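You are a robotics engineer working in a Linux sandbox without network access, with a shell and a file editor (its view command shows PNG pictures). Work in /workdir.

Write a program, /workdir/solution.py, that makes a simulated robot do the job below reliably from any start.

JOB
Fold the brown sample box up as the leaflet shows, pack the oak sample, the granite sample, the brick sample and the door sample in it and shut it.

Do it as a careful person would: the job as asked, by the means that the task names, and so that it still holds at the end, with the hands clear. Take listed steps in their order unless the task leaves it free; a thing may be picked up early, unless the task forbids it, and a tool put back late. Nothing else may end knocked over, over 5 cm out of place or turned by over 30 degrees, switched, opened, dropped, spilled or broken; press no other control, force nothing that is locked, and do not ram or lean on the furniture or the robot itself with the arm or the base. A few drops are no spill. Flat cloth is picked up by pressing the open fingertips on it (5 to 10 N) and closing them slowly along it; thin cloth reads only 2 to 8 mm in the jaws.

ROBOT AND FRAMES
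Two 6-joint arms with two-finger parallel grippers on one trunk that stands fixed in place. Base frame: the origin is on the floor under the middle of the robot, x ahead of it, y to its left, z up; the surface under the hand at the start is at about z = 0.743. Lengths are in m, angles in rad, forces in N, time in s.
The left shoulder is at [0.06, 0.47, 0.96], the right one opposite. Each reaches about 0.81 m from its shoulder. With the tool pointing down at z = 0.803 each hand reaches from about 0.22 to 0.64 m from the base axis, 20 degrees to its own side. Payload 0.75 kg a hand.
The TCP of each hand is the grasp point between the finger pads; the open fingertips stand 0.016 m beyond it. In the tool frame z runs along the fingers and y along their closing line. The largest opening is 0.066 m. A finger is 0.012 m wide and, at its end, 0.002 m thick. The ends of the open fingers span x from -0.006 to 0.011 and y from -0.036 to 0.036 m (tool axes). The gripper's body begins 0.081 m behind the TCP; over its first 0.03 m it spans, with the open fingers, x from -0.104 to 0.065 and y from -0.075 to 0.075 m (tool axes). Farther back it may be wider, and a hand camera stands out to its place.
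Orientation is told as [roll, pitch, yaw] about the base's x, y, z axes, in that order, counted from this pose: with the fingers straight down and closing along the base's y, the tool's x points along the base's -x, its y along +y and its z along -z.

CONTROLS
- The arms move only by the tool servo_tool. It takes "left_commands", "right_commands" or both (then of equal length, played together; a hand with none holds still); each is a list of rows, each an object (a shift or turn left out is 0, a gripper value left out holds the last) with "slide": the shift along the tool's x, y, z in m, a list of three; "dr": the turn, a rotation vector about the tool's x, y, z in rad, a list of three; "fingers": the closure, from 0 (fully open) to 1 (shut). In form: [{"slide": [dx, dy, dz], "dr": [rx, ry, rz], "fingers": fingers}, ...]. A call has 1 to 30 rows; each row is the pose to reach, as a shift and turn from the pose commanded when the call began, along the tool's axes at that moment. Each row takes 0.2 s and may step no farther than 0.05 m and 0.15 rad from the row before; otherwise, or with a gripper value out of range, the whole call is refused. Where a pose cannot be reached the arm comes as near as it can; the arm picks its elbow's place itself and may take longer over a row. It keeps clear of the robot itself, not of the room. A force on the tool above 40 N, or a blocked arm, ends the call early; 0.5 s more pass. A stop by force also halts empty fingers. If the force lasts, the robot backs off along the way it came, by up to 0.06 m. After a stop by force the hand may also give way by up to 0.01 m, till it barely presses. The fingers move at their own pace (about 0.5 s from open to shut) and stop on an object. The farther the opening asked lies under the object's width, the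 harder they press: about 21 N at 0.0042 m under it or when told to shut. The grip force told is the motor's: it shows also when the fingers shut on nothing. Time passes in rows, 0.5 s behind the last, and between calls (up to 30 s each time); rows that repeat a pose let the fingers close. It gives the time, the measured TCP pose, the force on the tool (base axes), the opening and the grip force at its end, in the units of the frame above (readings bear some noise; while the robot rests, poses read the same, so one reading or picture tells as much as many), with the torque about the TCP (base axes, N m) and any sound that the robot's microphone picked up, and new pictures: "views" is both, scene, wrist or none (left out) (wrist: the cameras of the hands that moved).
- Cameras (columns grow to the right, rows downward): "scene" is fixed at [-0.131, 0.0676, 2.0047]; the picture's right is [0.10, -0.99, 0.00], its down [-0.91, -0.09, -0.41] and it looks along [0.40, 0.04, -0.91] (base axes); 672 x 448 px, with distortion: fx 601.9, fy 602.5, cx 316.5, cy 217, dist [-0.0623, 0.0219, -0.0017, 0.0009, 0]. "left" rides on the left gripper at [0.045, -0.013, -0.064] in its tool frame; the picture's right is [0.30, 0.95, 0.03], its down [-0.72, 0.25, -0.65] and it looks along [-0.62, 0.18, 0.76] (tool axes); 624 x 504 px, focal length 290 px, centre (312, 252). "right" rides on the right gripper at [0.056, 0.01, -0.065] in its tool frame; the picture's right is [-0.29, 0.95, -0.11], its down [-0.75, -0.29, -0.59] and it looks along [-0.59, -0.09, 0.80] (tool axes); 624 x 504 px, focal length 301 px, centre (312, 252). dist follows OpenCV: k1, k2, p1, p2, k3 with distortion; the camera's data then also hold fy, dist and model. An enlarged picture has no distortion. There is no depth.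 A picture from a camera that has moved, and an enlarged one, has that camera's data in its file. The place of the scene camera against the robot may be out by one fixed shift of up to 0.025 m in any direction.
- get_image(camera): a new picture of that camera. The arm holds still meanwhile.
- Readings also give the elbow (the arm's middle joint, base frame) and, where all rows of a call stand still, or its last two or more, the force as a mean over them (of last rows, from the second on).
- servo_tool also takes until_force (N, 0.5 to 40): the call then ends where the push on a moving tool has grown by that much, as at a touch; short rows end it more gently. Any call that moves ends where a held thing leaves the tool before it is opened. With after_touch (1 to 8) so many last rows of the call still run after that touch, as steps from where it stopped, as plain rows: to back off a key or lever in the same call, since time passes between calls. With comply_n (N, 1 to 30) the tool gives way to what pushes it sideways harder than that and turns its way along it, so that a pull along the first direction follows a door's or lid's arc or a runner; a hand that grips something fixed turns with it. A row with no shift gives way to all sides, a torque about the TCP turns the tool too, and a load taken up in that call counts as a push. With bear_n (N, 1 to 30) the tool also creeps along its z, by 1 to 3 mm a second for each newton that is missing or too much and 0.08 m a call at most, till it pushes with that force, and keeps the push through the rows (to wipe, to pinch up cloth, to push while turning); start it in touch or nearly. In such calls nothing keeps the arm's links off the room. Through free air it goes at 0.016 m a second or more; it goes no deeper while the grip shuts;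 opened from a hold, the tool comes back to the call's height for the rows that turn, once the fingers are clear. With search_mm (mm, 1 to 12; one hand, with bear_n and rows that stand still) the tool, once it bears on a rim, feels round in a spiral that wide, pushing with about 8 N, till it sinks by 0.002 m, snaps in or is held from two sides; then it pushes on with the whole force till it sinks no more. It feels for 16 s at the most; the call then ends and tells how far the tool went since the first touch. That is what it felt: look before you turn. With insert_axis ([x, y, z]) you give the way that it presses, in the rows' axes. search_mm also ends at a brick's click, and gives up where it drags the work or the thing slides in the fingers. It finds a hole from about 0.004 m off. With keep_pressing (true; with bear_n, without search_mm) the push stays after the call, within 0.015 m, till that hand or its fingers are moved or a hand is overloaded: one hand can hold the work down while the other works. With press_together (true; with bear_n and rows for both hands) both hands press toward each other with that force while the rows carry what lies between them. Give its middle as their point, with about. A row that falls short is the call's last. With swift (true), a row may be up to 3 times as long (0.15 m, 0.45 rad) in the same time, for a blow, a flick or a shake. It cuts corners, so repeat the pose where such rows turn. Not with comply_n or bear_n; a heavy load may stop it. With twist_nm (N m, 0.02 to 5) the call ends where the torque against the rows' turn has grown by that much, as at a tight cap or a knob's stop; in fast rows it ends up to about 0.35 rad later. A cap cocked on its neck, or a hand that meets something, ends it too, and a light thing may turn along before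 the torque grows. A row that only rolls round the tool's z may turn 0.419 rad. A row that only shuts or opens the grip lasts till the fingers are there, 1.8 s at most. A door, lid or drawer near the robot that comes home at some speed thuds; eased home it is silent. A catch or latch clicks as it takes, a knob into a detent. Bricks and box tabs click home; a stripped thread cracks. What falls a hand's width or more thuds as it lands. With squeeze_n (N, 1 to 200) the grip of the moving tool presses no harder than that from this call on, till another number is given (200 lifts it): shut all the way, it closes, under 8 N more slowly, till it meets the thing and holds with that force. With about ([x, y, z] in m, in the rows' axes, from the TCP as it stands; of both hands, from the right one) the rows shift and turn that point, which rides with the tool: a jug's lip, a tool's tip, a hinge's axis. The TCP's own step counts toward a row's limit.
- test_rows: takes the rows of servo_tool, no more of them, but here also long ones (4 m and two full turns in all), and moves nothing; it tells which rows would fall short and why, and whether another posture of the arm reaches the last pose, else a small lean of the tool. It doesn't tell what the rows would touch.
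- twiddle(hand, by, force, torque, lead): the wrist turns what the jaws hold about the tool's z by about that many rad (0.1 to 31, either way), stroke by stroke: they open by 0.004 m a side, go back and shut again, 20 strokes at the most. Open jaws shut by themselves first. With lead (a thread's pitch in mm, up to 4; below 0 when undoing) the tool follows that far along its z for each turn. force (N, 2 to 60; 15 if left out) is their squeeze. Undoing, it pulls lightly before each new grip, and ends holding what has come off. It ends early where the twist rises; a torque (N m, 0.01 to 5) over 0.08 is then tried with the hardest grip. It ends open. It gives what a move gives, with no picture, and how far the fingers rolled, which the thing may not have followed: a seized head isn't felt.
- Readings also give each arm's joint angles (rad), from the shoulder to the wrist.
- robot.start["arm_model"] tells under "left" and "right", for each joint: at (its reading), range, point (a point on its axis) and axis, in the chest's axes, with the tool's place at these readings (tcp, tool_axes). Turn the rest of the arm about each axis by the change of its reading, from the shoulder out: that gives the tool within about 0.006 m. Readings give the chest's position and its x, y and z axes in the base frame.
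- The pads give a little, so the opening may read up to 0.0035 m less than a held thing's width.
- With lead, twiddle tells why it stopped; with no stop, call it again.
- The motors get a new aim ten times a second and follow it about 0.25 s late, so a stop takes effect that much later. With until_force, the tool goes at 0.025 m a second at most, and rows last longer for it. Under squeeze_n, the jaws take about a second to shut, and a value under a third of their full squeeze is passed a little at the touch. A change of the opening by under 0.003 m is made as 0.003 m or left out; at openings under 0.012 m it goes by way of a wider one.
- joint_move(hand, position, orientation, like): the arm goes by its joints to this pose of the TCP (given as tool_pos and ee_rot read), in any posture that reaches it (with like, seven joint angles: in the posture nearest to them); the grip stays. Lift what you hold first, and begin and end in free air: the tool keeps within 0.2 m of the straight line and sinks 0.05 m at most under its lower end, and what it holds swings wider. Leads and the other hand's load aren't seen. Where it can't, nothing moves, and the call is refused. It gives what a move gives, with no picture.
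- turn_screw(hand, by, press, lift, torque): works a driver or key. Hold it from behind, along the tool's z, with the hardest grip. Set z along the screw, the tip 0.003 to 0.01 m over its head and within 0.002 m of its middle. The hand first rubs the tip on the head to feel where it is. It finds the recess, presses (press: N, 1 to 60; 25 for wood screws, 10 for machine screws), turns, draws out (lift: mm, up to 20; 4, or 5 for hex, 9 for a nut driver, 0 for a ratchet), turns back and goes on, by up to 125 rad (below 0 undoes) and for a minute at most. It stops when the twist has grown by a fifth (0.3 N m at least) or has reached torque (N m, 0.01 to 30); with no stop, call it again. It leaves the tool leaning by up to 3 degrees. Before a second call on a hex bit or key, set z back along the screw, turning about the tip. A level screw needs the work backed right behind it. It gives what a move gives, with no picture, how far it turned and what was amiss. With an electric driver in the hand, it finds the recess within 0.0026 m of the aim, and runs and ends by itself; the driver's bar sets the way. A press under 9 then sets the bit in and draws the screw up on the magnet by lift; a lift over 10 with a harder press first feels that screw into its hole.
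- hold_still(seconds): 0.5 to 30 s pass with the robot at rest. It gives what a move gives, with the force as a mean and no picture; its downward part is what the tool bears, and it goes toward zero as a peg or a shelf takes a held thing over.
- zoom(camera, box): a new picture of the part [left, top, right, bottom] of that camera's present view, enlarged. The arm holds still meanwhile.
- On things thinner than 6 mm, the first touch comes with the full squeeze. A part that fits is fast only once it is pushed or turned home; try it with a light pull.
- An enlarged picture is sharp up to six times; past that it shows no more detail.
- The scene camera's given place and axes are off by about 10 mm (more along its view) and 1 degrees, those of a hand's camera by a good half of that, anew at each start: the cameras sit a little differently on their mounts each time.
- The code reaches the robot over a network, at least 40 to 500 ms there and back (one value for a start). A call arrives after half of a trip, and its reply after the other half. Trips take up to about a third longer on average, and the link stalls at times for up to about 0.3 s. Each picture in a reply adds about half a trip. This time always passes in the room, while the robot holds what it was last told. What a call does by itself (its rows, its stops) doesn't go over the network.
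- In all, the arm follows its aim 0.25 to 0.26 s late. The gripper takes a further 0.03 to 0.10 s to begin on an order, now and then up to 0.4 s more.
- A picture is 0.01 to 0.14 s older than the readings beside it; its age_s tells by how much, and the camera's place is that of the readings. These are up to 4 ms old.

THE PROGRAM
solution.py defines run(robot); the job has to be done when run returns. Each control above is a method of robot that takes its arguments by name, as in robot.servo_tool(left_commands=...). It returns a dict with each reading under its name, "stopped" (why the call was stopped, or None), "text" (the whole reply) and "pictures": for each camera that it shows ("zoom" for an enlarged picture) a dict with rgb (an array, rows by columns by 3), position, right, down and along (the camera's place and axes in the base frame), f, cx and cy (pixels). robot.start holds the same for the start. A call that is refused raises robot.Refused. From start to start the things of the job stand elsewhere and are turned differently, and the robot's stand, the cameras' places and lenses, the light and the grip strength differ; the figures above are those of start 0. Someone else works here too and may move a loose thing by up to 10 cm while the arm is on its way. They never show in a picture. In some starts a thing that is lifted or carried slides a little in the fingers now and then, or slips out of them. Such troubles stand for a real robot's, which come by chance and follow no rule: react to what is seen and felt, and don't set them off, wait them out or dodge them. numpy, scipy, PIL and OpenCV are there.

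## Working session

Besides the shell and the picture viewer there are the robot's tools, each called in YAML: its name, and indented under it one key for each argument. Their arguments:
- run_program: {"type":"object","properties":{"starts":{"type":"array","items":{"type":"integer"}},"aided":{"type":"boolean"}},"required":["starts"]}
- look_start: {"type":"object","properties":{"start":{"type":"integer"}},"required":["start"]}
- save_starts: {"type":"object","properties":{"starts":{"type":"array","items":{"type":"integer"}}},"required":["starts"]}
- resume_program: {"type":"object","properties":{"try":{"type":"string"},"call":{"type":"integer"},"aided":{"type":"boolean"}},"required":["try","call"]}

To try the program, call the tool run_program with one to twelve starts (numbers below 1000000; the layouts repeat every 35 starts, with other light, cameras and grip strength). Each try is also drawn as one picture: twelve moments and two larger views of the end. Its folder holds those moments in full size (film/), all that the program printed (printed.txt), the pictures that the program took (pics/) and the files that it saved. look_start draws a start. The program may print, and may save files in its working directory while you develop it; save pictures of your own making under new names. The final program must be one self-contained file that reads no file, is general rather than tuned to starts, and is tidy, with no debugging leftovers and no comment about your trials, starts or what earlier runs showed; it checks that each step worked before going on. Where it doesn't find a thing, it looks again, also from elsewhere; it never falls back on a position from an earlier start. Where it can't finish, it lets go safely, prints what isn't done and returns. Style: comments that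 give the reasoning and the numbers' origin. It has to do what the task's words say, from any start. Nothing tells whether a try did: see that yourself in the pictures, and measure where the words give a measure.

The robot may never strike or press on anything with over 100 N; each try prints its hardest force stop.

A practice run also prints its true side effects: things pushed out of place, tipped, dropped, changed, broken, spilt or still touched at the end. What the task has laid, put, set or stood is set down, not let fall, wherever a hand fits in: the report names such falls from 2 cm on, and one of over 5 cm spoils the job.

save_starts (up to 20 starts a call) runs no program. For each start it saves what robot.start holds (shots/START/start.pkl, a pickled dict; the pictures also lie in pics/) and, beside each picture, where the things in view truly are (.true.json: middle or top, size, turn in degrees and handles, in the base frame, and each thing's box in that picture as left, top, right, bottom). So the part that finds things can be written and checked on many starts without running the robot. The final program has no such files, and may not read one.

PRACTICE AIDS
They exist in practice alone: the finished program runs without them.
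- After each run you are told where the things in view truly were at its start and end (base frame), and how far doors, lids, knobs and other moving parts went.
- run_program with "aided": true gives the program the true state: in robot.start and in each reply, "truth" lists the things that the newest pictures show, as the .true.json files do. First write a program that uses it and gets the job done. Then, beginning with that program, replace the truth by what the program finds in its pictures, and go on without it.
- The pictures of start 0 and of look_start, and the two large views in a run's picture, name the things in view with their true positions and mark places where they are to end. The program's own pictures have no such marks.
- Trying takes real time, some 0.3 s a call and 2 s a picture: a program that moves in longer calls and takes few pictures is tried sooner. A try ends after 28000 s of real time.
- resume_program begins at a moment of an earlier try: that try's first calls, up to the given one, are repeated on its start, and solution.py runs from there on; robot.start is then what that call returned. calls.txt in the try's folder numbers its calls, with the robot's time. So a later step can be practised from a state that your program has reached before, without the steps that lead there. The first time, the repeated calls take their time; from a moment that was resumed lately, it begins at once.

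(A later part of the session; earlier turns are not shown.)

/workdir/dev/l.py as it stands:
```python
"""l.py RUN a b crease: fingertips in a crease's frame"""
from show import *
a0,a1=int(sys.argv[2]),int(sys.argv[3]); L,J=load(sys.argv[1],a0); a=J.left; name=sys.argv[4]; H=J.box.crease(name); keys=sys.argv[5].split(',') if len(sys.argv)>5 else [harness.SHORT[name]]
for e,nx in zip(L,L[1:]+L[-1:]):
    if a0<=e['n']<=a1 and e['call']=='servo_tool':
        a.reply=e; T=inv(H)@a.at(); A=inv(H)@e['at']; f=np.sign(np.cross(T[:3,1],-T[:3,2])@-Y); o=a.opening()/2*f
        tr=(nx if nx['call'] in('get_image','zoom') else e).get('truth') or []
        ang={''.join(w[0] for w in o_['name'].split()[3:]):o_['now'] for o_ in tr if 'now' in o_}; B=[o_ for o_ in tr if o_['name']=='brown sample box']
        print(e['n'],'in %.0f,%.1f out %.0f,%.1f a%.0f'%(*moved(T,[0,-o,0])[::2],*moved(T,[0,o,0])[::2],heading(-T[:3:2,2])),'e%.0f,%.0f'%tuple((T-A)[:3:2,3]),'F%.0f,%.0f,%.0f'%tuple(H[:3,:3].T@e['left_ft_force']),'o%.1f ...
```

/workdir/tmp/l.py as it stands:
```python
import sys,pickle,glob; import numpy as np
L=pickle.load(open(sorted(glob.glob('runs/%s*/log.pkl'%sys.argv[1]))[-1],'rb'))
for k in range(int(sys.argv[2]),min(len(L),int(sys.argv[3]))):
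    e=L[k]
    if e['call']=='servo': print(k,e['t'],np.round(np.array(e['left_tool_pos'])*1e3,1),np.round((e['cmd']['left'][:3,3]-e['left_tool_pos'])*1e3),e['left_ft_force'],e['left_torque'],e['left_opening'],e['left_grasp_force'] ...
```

```bash
cd /workdir; export OMP_NUM_THREADS=1; ./py dev/l.py 067_start11 348 366 "front wall" fw,wt,iw; echo; ./py dev/l.py 067_start14 280 296 "front wall" fw,wt,iw; echo; ./py dev/l.py 067_start1 340 350 "front wall" fw,wt,iw
```

```text
349 in 78,107.7 out 101,87.9 a49 e3,-1 F2,1,2 o29.9 g0 50 0 0 B-76,4,-0 t0
350 in 39,66.0 out 61,46.3 a49 e-0,-1 F6,6,-2 o29.9 g0 50 0 0 B-76,4,-0 t0
351 in 49,56.7 out 50,55.6 a49 e-0,-1 F4,5,1 o1.7 g33 48 0 0 B-76,4,-0 t0
352 in 15,73.9 out 17,74.0 a95 e-2,-2 F1,6,-1 o1.7 g33 78 8 8 B-70,7,-0 t0
353 in -8,67.7 out -7,69.0 a143 e1,1 F-1,-1,12 o1.7 g33 91 37 14 B-68,7,-0 t0
354 in -30,40.9 out -12,62.7 a140 e9,2 F3,-1,12 o28.4 g6 93 57 9 B-71,8,-0 t0
355 in -67,39.7 out -18,61.3 a114 e9,4 F5,1,13 o53.9 g5 93 65 8 B-76,7,-0 t0
356 in -71,67.2 out -19,60.3 a82 e10,6 F1,-5,28 o52.2 g0 92 69 8 B-77,7,-0 t0
357 in -44,63.9 out -22,59.4 a78 e7,6 F-2,-8,32 o22.3 g0 92 73 8 B-80,6,-0 t0
358 in -41,59.5 out -24,65.1 a108 e6,8 F1,2,13 o18.6 g0 92 71 17 B-80,6,-0 t0
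359 in -49,57.5 out 4,78.1 a111 e1,8 F-0,2,6 o56.8 g0 91 72 21 B-88,9,-0 t0
360 in -50,52.6 out 16,57.4 a94 e-2,10 F-5,-7,23 o66.1 g0 91 65 36 B-89,9,-0 t0
361 in -48,35.4 out -2,35.1 a90 e-2,-3 F1,4,1 o45.2 g0 89 86 38 B-84,7,-0 t0
362 in -42,30.8 out -9,30.6 a90 e-0,-2 F0,-0,6 o33.1 g2 90 96 39 B-87,7,-0 t0
363 in -33,15.1 out -8,18.7 a98 e2,5 F-1,-3,17 o25.2 g21 90 94 65 B-86,7,-0 t0
364 in -21,14.8 out -13,15.0 a91 e-1,2 F-2,-3,11 o8.1 g32 90 72 108 B-90,8,-0 t0
365 in -21,14.8 out -13,14.8 a90 e-2,2 F-1,-2,12 o8.1 g32 90 72 108 B-90,8,-0 t0
366 in -21,13.9 out -12,14.7 a96 e-2,2 F1,5,5 o8.7 g33 90 78 102 B-90,8,-0 t0

281 in 79,107.1 out 101,86.9 a48 e1,-0 F-2,-3,1 o29.9 g0 49 1 0 B-85,7,-1 t0
282 in 40,66.1 out 62,45.9 a48 e0,-0 F4,5,-2 o29.9 g0 49 1 0 B-85,7,-1 t0
283 in 50,56.1 out 52,54.9 a48 e-0,-1 F1,2,-0 o1.9 g28 47 0 0 B-85,7,-1 t0
284 in 16,74.4 out 18,74.5 a94 e-2,-1 F1,6,-1 o1.9 g28 76 8 9 B-82,7,-1 t0
285 in -8,67.5 out -6,69.0 a143 e1,1 F-0,-7,12 o1.9 g28 88 42 13 B-80,8,-1 t0
286 in -30,41.9 out -11,64.0 a141 e10,3 F3,-2,11 o28.7 g7 94 43 8 B-85,9,-1 t0
287 in -62,39.8 out -15,61.0 a114 e13,4 F4,6,14 o51.7 g5 94 60 6 B-86,8,-1 t0
288 in -69,67.4 out -15,60.1 a82 e12,6 F0,-6,30 o54.2 g0 94 65 4 B-86,8,-1 t0
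289 in -61,69.0 out -15,59.7 a79 e2,9 F-0,-6,32 o46.6 g28 93 71 -0 B-86,8,-1 t0
290 in -52,53.6 out -31,60.0 a108 e-2,2 F-4,0,10 o21.3 g2 84 79 13 B-85,7,-1 t0
291 in -46,50.3 out 7,71.0 a111 e4,0 F0,5,1 o56.8 g0 64 66 5 B-85,7,-1 t0
292 in -45,39.4 out 21,44.0 a94 e3,-3 F-1,-3,1 o66.0 g0 52 44 2 B-101,8,-1 t0
293 in -42,32.7 out 3,32.5 a90 e4,-6 F1,1,1 o45.1 g1 52 44 1 B-118,7,-1 t0
294 in -39,28.1 out -5,28.0 a90 e3,-4 F-0,-0,2 o34.2 g0 53 44 1 B-125,8,-1 t0
295 in -32,17.3 out -9,20.5 a98 e2,7 F-0,-5,18 o23.0 g8 55 44 -0 B-128,9,-1 t0
296 in -29,20.7 out -12,21.0 a91 e-5,8 F-4,-10,20 o16.5 g24 56 35 -2 B-128,10,-1 t0

341 in 81,105.4 out 103,85.0 a47 e2,-1 F-3,-3,1 o29.8 g0 49 1 1 B-86,2,-3 t0
342 in 41,64.6 out 63,44.2 a47 e0,-1 F5,6,-4 o29.8 g0 49 1 1 B-86,2,-3 t0
343 in 51,55.2 out 52,54.0 a47 e-0,-1 F6,7,-0 o1.8 g33 46 0 0 B-86,2,-3 t0
344 in 16,74.8 out 18,75.0 a94 e-2,-1 F2,5,-2 o1.8 g33 78 8 8 B-81,4,-2 t0
345 in -6,67.9 out -5,69.3 a143 e2,1 F-2,-6,14 o1.8 g33 89 39 14 B-79,4,-3 t0
346 in -29,41.7 out -11,63.5 a141 e10,2 F3,-4,13 o28.3 g7 94 54 9 B-81,4,-3 t0
347 in -63,41.5 out -14,63.6 a114 e13,6 F3,1,15 o53.9 g5 94 61 7 B-83,4,-3 t0
348 in -66,70.0 out -15,63.2 a82 e14,9 F2,-6,29 o52.4 g0 93 67 7 B-84,2,-3 t0
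349 in -60,72.8 out -17,64.0 a78 e2,13 F1,-1,5 o43.3 g0 91 71 5 B-87,4,-3 t0
350 in -64,109.0 out 0,95.1 a78 e-1,-4 F2,5,-3 o65.7 g0 58 42 2 B-106,-1,-3 t0
```

```bash
cd /workdir && sed -n 251,267p dev/prim.py; sed -n 336,356p dev/prim.py
```

```text
    def front2(s):
        b,h=s.b,s.h; H=hinge(s.B,s.ang,'fw'); P=[0,-.09,.03]; f0=s.ang['fw']+s.ang.get('wt',0)/2
        O=lambda fw,ab,rho,a,w,d,side,k:ht(H,pol(55,fw)+pol(7,min(ab,170))+pol(rho,ab,1.5)-[d,0],a,side*w/2,0,**k)
        k=choose(b,h,lambda k:[O(*v,1,k) for v in [(f0,f0,64,f0,3,0),(f0,f0,34,f0,3,0),(70,70,34,70,3,0),(92,100,34,100,3,0),(92,130,34,130,3,0),(92,152,34,152,3,0)]],s.z)
        b.follow(h,[b.aim(h)],grip=.6); transit(b,h,O(f0,f0,66,f0,3,0,1,k),s.z+.13); b.move(h,O(f0,f0,14,f0,3,0,1,k),step=.008); b.settle(h,.0015); b.follow(h,[b.aim(h)]*3,grip=1,squeeze_n=200)
        def go(K,side,shut=False):
            for a,c in zip(np.array(K),K[1:]):
                Ts=[];g=[]
                for x in np.linspace(0,1,11)[1:]:
                    v=a+(c-a)*x; b.push(h,[0,0,-v[6]],lock=False); Ts+=b.path(h,[O(*v[:6],side,k)]); g.append(1 if shut else 1-v[4]/66)
                r=b.play({h:Ts},{h:g}); s.see(P,'%s'%(c,),wrist=False); s.noise(r)
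        go([(f0,f0,14,f0,3,0,0),(92,100,14,100,3,-20,1),(92,148,14,148,3,-10,6)],1,True)
        go([(92,148,14,148,3,-10,6),(92,168,14,140,32,0,12),(92,185,14,110,54,5,18),(92,198,14,78,54,5,22),(92,198,14,78,20,6,22)],1)
        go([(92,180,34,78,20,6,22),(92,193,34,115,20,6,5),(92,193,34,110,66,8,5),(92,210,34,90,66,8,6),(92,215,34,90,40,8,6),(92,228,35,90,32,8,5),(90,255,38,90,19,8,5),(90,268,42,90,10,8,5)],-1)
        r=b.follow(h,[b.aim(h)]*4,grip=1); s.see(P,'pinched'); s.noise(r)
        b.push(h,[0,0,-22],lock=False); r=b.follow(h,[up(b.aim(h),-4)]*6,vmax=.007); s.see(P,'pressed'); s.noise(r); b.push(h,[0,0,0],lock=False); b.follow(h,[up(b.aim(h),4)],vmax=.01)
        b.follow(h,[b.aim(h)]*3,grip=0); s.see(P,'open'); b.move(h,up(b.aim(h),70)); s.see(P,'rest')
    def go(s,T,K,P,n=10,see=True,**kw):
        b,h=s.b,s.h; Ts=[];g=[]
        for a,c in zip(np.array(K,float),K[1:]):
            for x in np.linspace(0,1,n+1)[1:]:
                v=a+(c-a)*x; b.push(h,[0,0,-v[-1]],lock=False); M,w=T(*v[:-1]); Ts+=b.path(h,[M]); g.append(np.clip(1-w/66,0,1))
            if see or c is K[-1]: r=b.play({h:Ts},{h:g},**kw); s.see(P,'%s'%(c,),wrist=see==2); s.noise(r); Ts=[];g=[]
    def shut2(s,d1=30,d2=35,top=108,late=False):
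        b,h=s.b,s.h; H=hinge(s.B,s.ang,'bw'); P=[0,-.03,.09]; b0=s.ang['bw']; A0=b0+s.ang.get('l',0); f0=s.ang['lf']
        def T(bw,A,a,w,d,k):
            c=pol(55.1,bw)+pol(153.5,A,1.5); return ht(H,c+pol(-d,max(a,A)),a,w/2,0,**k),w
        def V(A,lf,k,slack=0):
            v=pol(d1,A)+pol(d2,A+lf); return T(88,A,np.degrees(np.arctan2(v[1],v[0]))%360-90,np.hypot(*v)+slack,d1,k)
        K=[(b0-3,A0-3,75,66,d1-2,0),(70,70,105,66,d1-2,0),(96,96,125,66,d1-2,1),(96,120,125,66,d1,2),(94,138,115,66,d1,2),(91,150,150+f0/2-92,66,d1,2)]
        k=choose(b,h,lambda k:[T(*v[:5],k)[0] for v in K],s.z); A=T(*K[0][:5],k)[0]
        if late: K=[(91,127,110,66,16,0),(91,138,110,66,16,0),(91,150,86,66,16,2),(89,150,88,58,d1,2)]; b.move(h,T(*K[0][:5],k)[0],step=.003)
        else: b.follow(h,[b.aim(h)],grip=0); transit(b,h,A@pose(p=[0,0,-.08]),s.z+.19); b.move(h,A,step=.01)
        s.go(lambda *v:T(*v,k),K,P,see=False)
        s.go(lambda A,lf:V(A,lf,k),[(150,f0,2),(152,85,2),(154,top,2),(165,top,2)],P,see=1); v=pol(d1,165)+pol(d2,165+top); a=np.degrees(np.arctan2(v[1],v[0]))%360-90
        s.go(lambda *v:T(*v,k),[(88,165,a,np.hypot(*v),d1,2),(88,167,115,44,d1,4),(88,174,100,55,d1,5),(90,181,100,60,d1,12)],P)
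        b.push(h,[0,0,0],lock=False); b.move(h,up(b.aim(h),90),step=.008); s.see(P,'rest',110); s.b.robot.hold_still(seconds=10); s.see(P,'rest',110)
```

```bash
cd /workdir && ls && wc -l src/* dev/*.py && cat src/p1_geometry.py src/p2_arm.py
```

```text
build.py
dev
ed.py
last.sh
lg
mont.py
pics
py
runs
shots
solution.py
src
start0
tmp
   119 src/p1_geometry.py
   223 src/p2_arm.py
   116 src/p3_things.py
   196 src/p4_vision.py
   135 src/p5_finding.py
   106 src/p6_room.py
   227 src/p7_bench.py
   260 src/p8_folding.py
   140 src/p9_job.py
    54 dev/bot0.py
    81 dev/bot1.py
    27 dev/box.py
    35 dev/fake.py
   100 dev/harness.py
    41 dev/kin.py
     9 dev/l.py
    20 dev/m.py
    14 dev/me.py
   355 dev/prim.py
    36 dev/show.py
  1538 dev/sol.py
    57 dev/vis0.py
     9 dev/wrap.py
  3898 total
"""Fold the brown mailer box, pack the four samples in it and shut it.

The left hand does all the folding, in the leaflet's order, and packs; the right hand only brings over the
samples that lie beyond the left one's reach.  Before each step the box is measured anew, by fitting a hinged
model of it to pictures of the hand camera, and is slid to where the arm has room for that step.  After each
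step it is measured again, and the step is repeated if it has not worked.

Lengths are in mm and forces in N.  Joint angles are in rad, all other angles in degrees.  A pose is a 4 x 4
matrix; a hand's pose is that of the middle between its fingertips.
"""
import re
from collections import namedtuple
from functools import partial
from itertools import product
from types import SimpleNamespace

import cv2
import numpy as np
from numpy.linalg import inv, norm
from scipy import ndimage
from scipy.optimize import least_squares
from scipy.spatial.transform import Rotation


class Setback(Exception):
    """A step went wrong in a way that a new look and a new try may put right."""


class GiveUp(Exception):
    """The job cannot go on."""


# ---------------------------------------------------------------------------------------------------- geometry

X, Y, Z = np.eye(3)


def sin(degrees):
    return np.sin(np.radians(degrees))


def cos(degrees):
    return np.cos(np.radians(degrees))


def heading(v):
    return np.degrees(np.arctan2(v[1], v[0]))


def unit(v):
    return v / np.maximum(norm(v, axis=-1, keepdims=True), 1e-12)


def polar(radius, angle, aside=0.0):
    """The 2D point at this radius and angle, set aside toward the smaller angles."""
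    return np.array([radius * cos(angle) + aside * sin(angle), radius * sin(angle) - aside * cos(angle)])


def pose(axes, point):
    T = np.eye(4)
    T[:3, :3], T[:3, 3] = axes, point
    return T


def shift(by):
    return pose(np.eye(3), by)


def raised(T, by):
    return shift(by * Z) @ T


def rotation(vector):
    return cv2.Rodrigues(np.array(vector, float))[0]


def turn(axis, angle, through=(0, 0, 0)):
    R = rotation(axis * np.radians(angle))
    return pose(R, through - R @ through)


def nudge(v):
    """The pose of a shift v[:3] and a rotation vector v[3:] (rad)."""
    return pose(rotation(v[3:6]), v[:3])


def lying(places, z):
    """Poses on a level surface from rows of (x, y, yaw)."""
    x, y, yaw = np.moveaxis(np.asarray(places, float), -1, 0)
    T = np.zeros(x.shape + (4, 4)) + np.eye(4)
    T[..., 0, 0], T[..., 0, 1], T[..., 1, 0], T[..., 1, 1] = cos(yaw), -sin(yaw), sin(yaw), cos(yaw)
    T[..., 0, 3], T[..., 1, 3], T[..., 2, 3] = x, y, z
    return T


def moved(T, points):
    """Points (n x 3) under a pose or a stack of poses, or one point under one pose."""
    points = np.asarray(points, float)
    if points.ndim == 1:
        return T[:3, :3] @ points + T[:3, 3]
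    return points @ np.swapaxes(T[..., :3, :3], -1, -2) + T[..., None, :3, 3]


def grid(*axes):
    return np.stack(np.meshgrid(*axes, indexing="ij"), -1).reshape(-1, len(axes)).astype(float)


def hand_pose(point, along=-Z, closing=Y):
    along = unit(np.asarray(along, float))
    closing = unit(closing - along * np.dot(closing, along))
    return pose(np.column_stack([np.cross(closing, along), closing, along]), point)


def straight(A, B, step, swing):
    """Poses from just after A to B, at most step (mm) and swing (degrees) apart."""
    D = inv(A) @ B
    v = np.r_[D[:3, 3], Rotation.from_matrix(D[:3, :3]).as_rotvec()]
    n = int(max(norm(v[:3]) / step, np.degrees(norm(v[3:])) / swing)) + 1
    return [A @ nudge(v * k / n) for k in range(1, n + 1)]
# -------------------------------------------------------------------------------------------------------- arms

# Link lengths and joint ranges as robot.start["arm_model"] tells them.  The joints are counted here as waist,
# shoulder, elbow, forearm roll, wrist pitch and wrist roll, all zero with the forearm and the hand level.
SHOULDER = {"left": np.array([60, 469.8, 960]), "right": np.array([60, -470.2, 960])}
UPPER_ARM, FOREARM, HAND = np.array([59.55, 0, 300]), 300.0, 215.74
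TIP_BEYOND_TCP, WIDEST = 16.0, 66.0
LOWEST = np.array([-3.054, -1.815, -1.536, -3.054, -1.832, -3.054])
HIGHEST = np.array([3.054, 1.221, 1.536, 3.054, 2.199, 3.054])
HAND_LEVEL = np.array([[0, 0, 1.0], [0, 1, 0], [-1, 0, 0]])
HAND_DOWN = np.diag([-1.0, 1, -1])
# The hand's outline in its own frame: the open fingers, their rail, what stands out to either side, the wrist.
HAND_OUTLINE = np.concatenate([grid([0], (-36, 36), [0]), grid((-24, 24), (-50, 50), [-60]),
                               grid((-22, 22), (-75, 75), (-88, -127)), grid([65], (-25, 25), (-78, -127)),
                               grid([-104], (-22, 22), (-115, -150)), grid((-35, 35), (-35, 35), (-170, -245))])
# How the soft joints follow, from commands compared with readings: their stiffness (N m/rad), their droop under
# the arm's weight (rad/N m) and the lag that friction leaves (rad, the shoulder's growing with its load).
STIFFNESS = np.array([43, 265, 227, 78, 37, 10.4])
DROOP = np.array([0, 2.1, 2.5, 9, 3, 0]) / 1e3
FRICTION, FRICTION_BY_LOAD = np.array([2, 3.7, 7, 2.5, 3.7, 3]) / 1e3, np.array([0, 1.15, 0, 0, 0, 0]) / 1e3

# One point of a hand's way: its pose, its opening (None: as it is), how hard it is to press down and, if it has
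# lifted a large part of the box there, the box's corners.
Way = namedtuple("Way", "pose width press box", defaults=(None, 0.0, None))


def chain(side, q):
    """The hand's pose, and a point on each joint's axis and that axis."""
    waist = rotation(Z * q[0])
    upper = waist @ rotation(Y * q[1])
    fore = upper @ rotation(Y * q[2]) @ rotation(X * q[3])
    hand = fore @ rotation(Y * q[4]) @ rotation(X * q[5])
    shoulder = SHOULDER[side]
    elbow = shoulder + upper @ UPPER_ARM
    wrist = elbow + FOREARM * fore[:, 0]
    return (pose(hand @ HAND_LEVEL, wrist + HAND * hand[:, 0]),
            np.array([shoulder, shoulder, elbow, wrist, wrist, wrist]),
            np.array([Z, waist[:, 1], waist[:, 1], fore[:, 0], fore[:, 1], hand[:, 0]]))


def posture(side, T):
    """Joint angles for a pose or a stack of poses, elbow up.  Out of reach, the arm comes out stretched."""
    wrist = T[..., :3, 3] - HAND * T[..., :3, 2] - SHOULDER[side]
    upper, kink = norm(UPPER_ARM), np.arctan2(UPPER_ARM[0], UPPER_ARM[2])
    far = np.clip(norm(wrist, axis=-1), 50, upper + FOREARM - 1)
    waist = np.arctan2(wrist[..., 1], wrist[..., 0])
    shoulder = (np.arctan2(norm(wrist[..., :2], axis=-1), wrist[..., 2]) - kink
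                - np.arccos((upper ** 2 + far ** 2 - FOREARM ** 2) / (2 * upper * far)))
    elbow = np.pi / 2 + kink - np.arccos((upper ** 2 + FOREARM ** 2 - far ** 2) / (2 * upper * FOREARM))
    fore = Rotation.from_euler("ZY", np.stack([waist, shoulder + elbow], -1).reshape(-1, 2)).inv().as_matrix()
    M = fore.reshape(waist.shape + (3, 3)) @ T[..., :3, :3] @ HAND_LEVEL.T
    return np.stack([waist, shoulder, elbow, np.arctan2(M[..., 1, 0], -M[..., 2, 0]),
                     np.arccos(np.clip(M[..., 0, 0], -1, 1)), np.arctan2(M[..., 0, 1], M[..., 0, 2])], -1)


def loads(side, q):
    """Joint torques (N m) from the arm's own weight, and from one newton along x, y and z at the fingertips."""
    T, points, axes = chain(side, q)

    def per_newton(at, last_joint):
        return np.cross(axes, at - points) * (np.arange(6) <= last_joint)[:, None] / 1e3

    # Weights (N) and their places, estimated from the size of the links.
    weights = [(7.75, points[1] + 0.7 * (points[2] - points[1]), 1),
               (7.16, points[2] + 0.62 * (points[3] - points[2]), 2),
               (1.13, points[3] + 47 * T[:3, 2], 4), (8.34, points[3] + 110 * T[:3, 2] - 12 * T[:3, 0], 5)]
    return sum(w * per_newton(at, joint) @ -Z for w, at, joint in weights), per_newton(T[:3, 3], 5)


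def camera_pose(picture):
    axes = np.column_stack([picture["right"], picture["down"], picture["along"]])
    return pose(Rotation.from_matrix(axes).as_matrix(), 1e3 * np.array(picture["position"]))


class Arm:
    """One arm, moved in true poses: what the readings miss and what the soft joints lose is made up for."""

    # The error of the readings is told by each joint's offset (rad) and bend under load (rad/N m), and by the
    # camera's shift and turn on its mount.  These are their likely sizes, from the robot's description.
    ERROR_SIZE = np.r_[[0.03, 0.03, 0.03, 0.08, 0.05, 0.05], [0.003] * 6, [5.0] * 3, [0.01] * 3]

    def __init__(self, robot, side):
        self.robot, self.side, self.reply = robot, side, robot.start
        self.error = np.zeros(18)
        self.mount = inv(self.read()) @ camera_pose(robot.start["pictures"][side])
        self.heard, self.squeeze = "", 200
        self.card_colour = self.table_colour = None
        self.restart()

    def restart(self):
        """Go on from where the arm is.  Rows count from the commanded pose, which can only be estimated."""
        self.q = posture(self.side, self.read())
        # Which way each joint last went, and what the readings have shown to be wanting in angle and in force.
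        self.drift, self.trim, self.surplus = np.zeros(6), np.zeros(6), np.zeros(3)
        self.command, self.command_known = self.order(), False

    def reading(self, name):
        return np.array(self.reply[f"{self.side}_{name}"])

    def read(self):
        axes = Rotation.from_euler("xyz", self.reading("ee_rot")).as_matrix() @ HAND_DOWN
        return pose(axes, 1e3 * self.reading("tool_pos")) @ shift(TIP_BEYOND_TCP * Z)

    def opening(self):
        return 1e3 * float(self.reading("opening"))

    def true(self, q):
        return chain(self.side, q + self.error[:6] + self.error[6:12] * loads(self.side, q)[0])[0]

    def joints(self, T):
        q = posture(self.side, T) - self.error[:6]
        return np.clip(q - self.error[6:12] * loads(self.side, q)[0], LOWEST + 0.03, HIGHEST - 0.03)

    def at(self):
        return self.true(posture(self.side, self.read()))

    def aim(self):
        return self.true(self.q)

    def camera(self, q):
        return self.true(q) @ self.mount @ nudge(self.error[12:])

    def friction(self):
        return FRICTION + FRICTION_BY_LOAD * abs(loads(self.side, self.q)[0])

    def order(self, press=0.0):
        """The pose of the TCP to command so that the joints come to rest at self.q and the hand presses down."""
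        weight, lever = loads(self.side, self.q)
        give = lever @ (self.surplus * min(press / 10, 1) - press * Z) / STIFFNESS
        q = self.q - DROOP * weight + self.friction() * self.drift + self.trim + give
        return chain(self.side, q)[0] @ shift(-TIP_BEYOND_TCP * Z)

    def follow(self, ways, pace=25.0, planted=False, holding=False, **options):
        """Move through the ways, pace mm a row at most.  A planted hand stands still on the table, where
        an allowance for friction would only add to its force."""
        rows, last, here = [], self.command, self.aim()
        for way in ways:
            for T in straight(here, way.pose, pace, 5.5):
                q = self.joints(T)
                # Friction swings round within about 3 mrad; a trim holds only near where it was found.
                self.drift = np.zeros(6) if planted else np.clip(self.drift + (q - self.q) / 0.003, -1, 1)
                self.trim *= 0 if planted else np.exp(-abs(q - self.q) / 0.1)
                self.q = q
                rows += [(C, way.width) for C in straight(last, self.order(way.press), pace + 4, 8)]
                last = rows[-1][0]
            here = way.pose
        self.play(rows, holding, **options)

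    def play(self, rows, holding=False, **options):
        while rows:
            batch, back = [], inv(self.command)
            for C, width in rows[:30]:
                D = back @ C
                batch.append({"slide": (D[:3, 3] / 1e3).tolist(),
                              "dr": Rotation.from_matrix(D[:3, :3]).as_rotvec().tolist()})
                if width is not None:
                    batch[-1]["fingers"] = float(np.clip(1 - width / WIDEST, 0, 1))
            self.reply = self.robot.servo_tool(**{self.side + "_commands": batch}, squeeze_n=self.squeeze,
                                               **options)
            self.heard += " ".join(re.findall(r"heard:.*", self.reply["text"]))
            stopped = self.reply["stopped"]
            short = [float(m) for m in re.findall(r"short by ([\d.]+) m", self.reply["text"])]
            if stopped or max(short, default=0) > 0.004:
                self.restart()
                if holding or "held thing left" not in str(stopped):
                    raise Setback(stopped or "a pose was out of reach")
                # Card that slides out of the fingers is part of several folds: go on from that row.
                rows = rows[min(int(re.search(r"row (\d+)", stopped)[1]), len(rows) - 1):]
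                rows[:1] = [(C, rows[0][1]) for C in straight(self.command, rows[0][0], 30, 8)]
            else:
                self.command, rows = rows[len(batch) - 1][0], rows[30:]
                self.command_known &= not short

    def move(self, T, width=None, press=0.0, **options):
        self.follow([Way(T, width, press)], **options)

    def bear(self, ways, least, most, per_call=2, **options):
        """Follow the ways in short calls, and keep the pressing force within bounds.  Left alone it is up to
        10 N off; sideways, up to 5 N of the reading is the joints' friction."""
        for k in range(0, len(ways), per_call):
            self.follow(ways[k:k + per_call], **options)
            force = self.reading("ft_force")
            excess = force - np.clip(force, (-5, -5, least), (5, 5, most))
            self.surplus = np.clip(self.surplus + (0.5, 0.5, 0.8) * excess, -14, 14)

    def rise(self, by, **options):
        self.move(raised(self.aim(), by), **options)

    def let_go(self, width, back):
        """Open the fingers and draw them back along themselves."""
        self.follow([Way(self.aim(), width)] * 3 + [Way(self.aim() @ shift(-back * Z))], pace=12)

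    def fingers(self, width):
        self.play([(self.command, width)] * 3)

    def settle(self, within=1.5):
        """Take out what friction has left between the aim and the readings."""
        for _ in range(7):
            if norm(self.at()[:3, 3] - self.aim()[:3, 3]) < within:
                break
            lead = self.friction() * self.drift + self.trim + self.q - posture(self.side, self.read())
            self.drift = np.clip(lead / self.friction(), -1, 1)
            self.trim = np.clip(lead - self.friction() * self.drift, -0.02, 0.02)
            self.play([(self.order(), None)] * 2)

    def travel(self, T, height, width=None, holding=False):
        """Go up till the whole hand is above this height, across, and down to T."""
        A, B = (raised(P, max(0, height - moved(P, HAND_OUTLINE)[:, 2].min())) for P in (self.aim(), T))
        if not self.command_known:
            # A move by the joints names its pose outright, so the commanded pose is known from then on.
            self.move(A)
            self.reply = self.robot.joint_move(
                hand=self.side, position=(self.command[:3, 3] / 1e3).tolist(),
                orientation=Rotation.from_matrix(self.command[:3, :3] @ HAND_DOWN).as_euler("xyz").tolist())
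            self.command_known = True
        # The hand turns as evenly moving joints would turn it, which keeps the wrist within its ranges.
        qa, qb = self.joints(A), self.joints(B)
        n = int(max(abs(qb - qa).sum() / 0.2, norm(B[:3, 3] - A[:3, 3]) / 24)) + 2
        across = [pose(self.true(q)[:3, :3], p)
                  for q, p in zip(np.linspace(qa, qb, n), np.linspace(A[:3, 3], B[:3, 3], n))]
        self.surplus = np.zeros(3)
        # After a fast move the arm needs two more rows to catch up.
        self.follow([Way(A)] + [Way(P, width) for P in across[1:] + [T] * 3], holding=holding)
```

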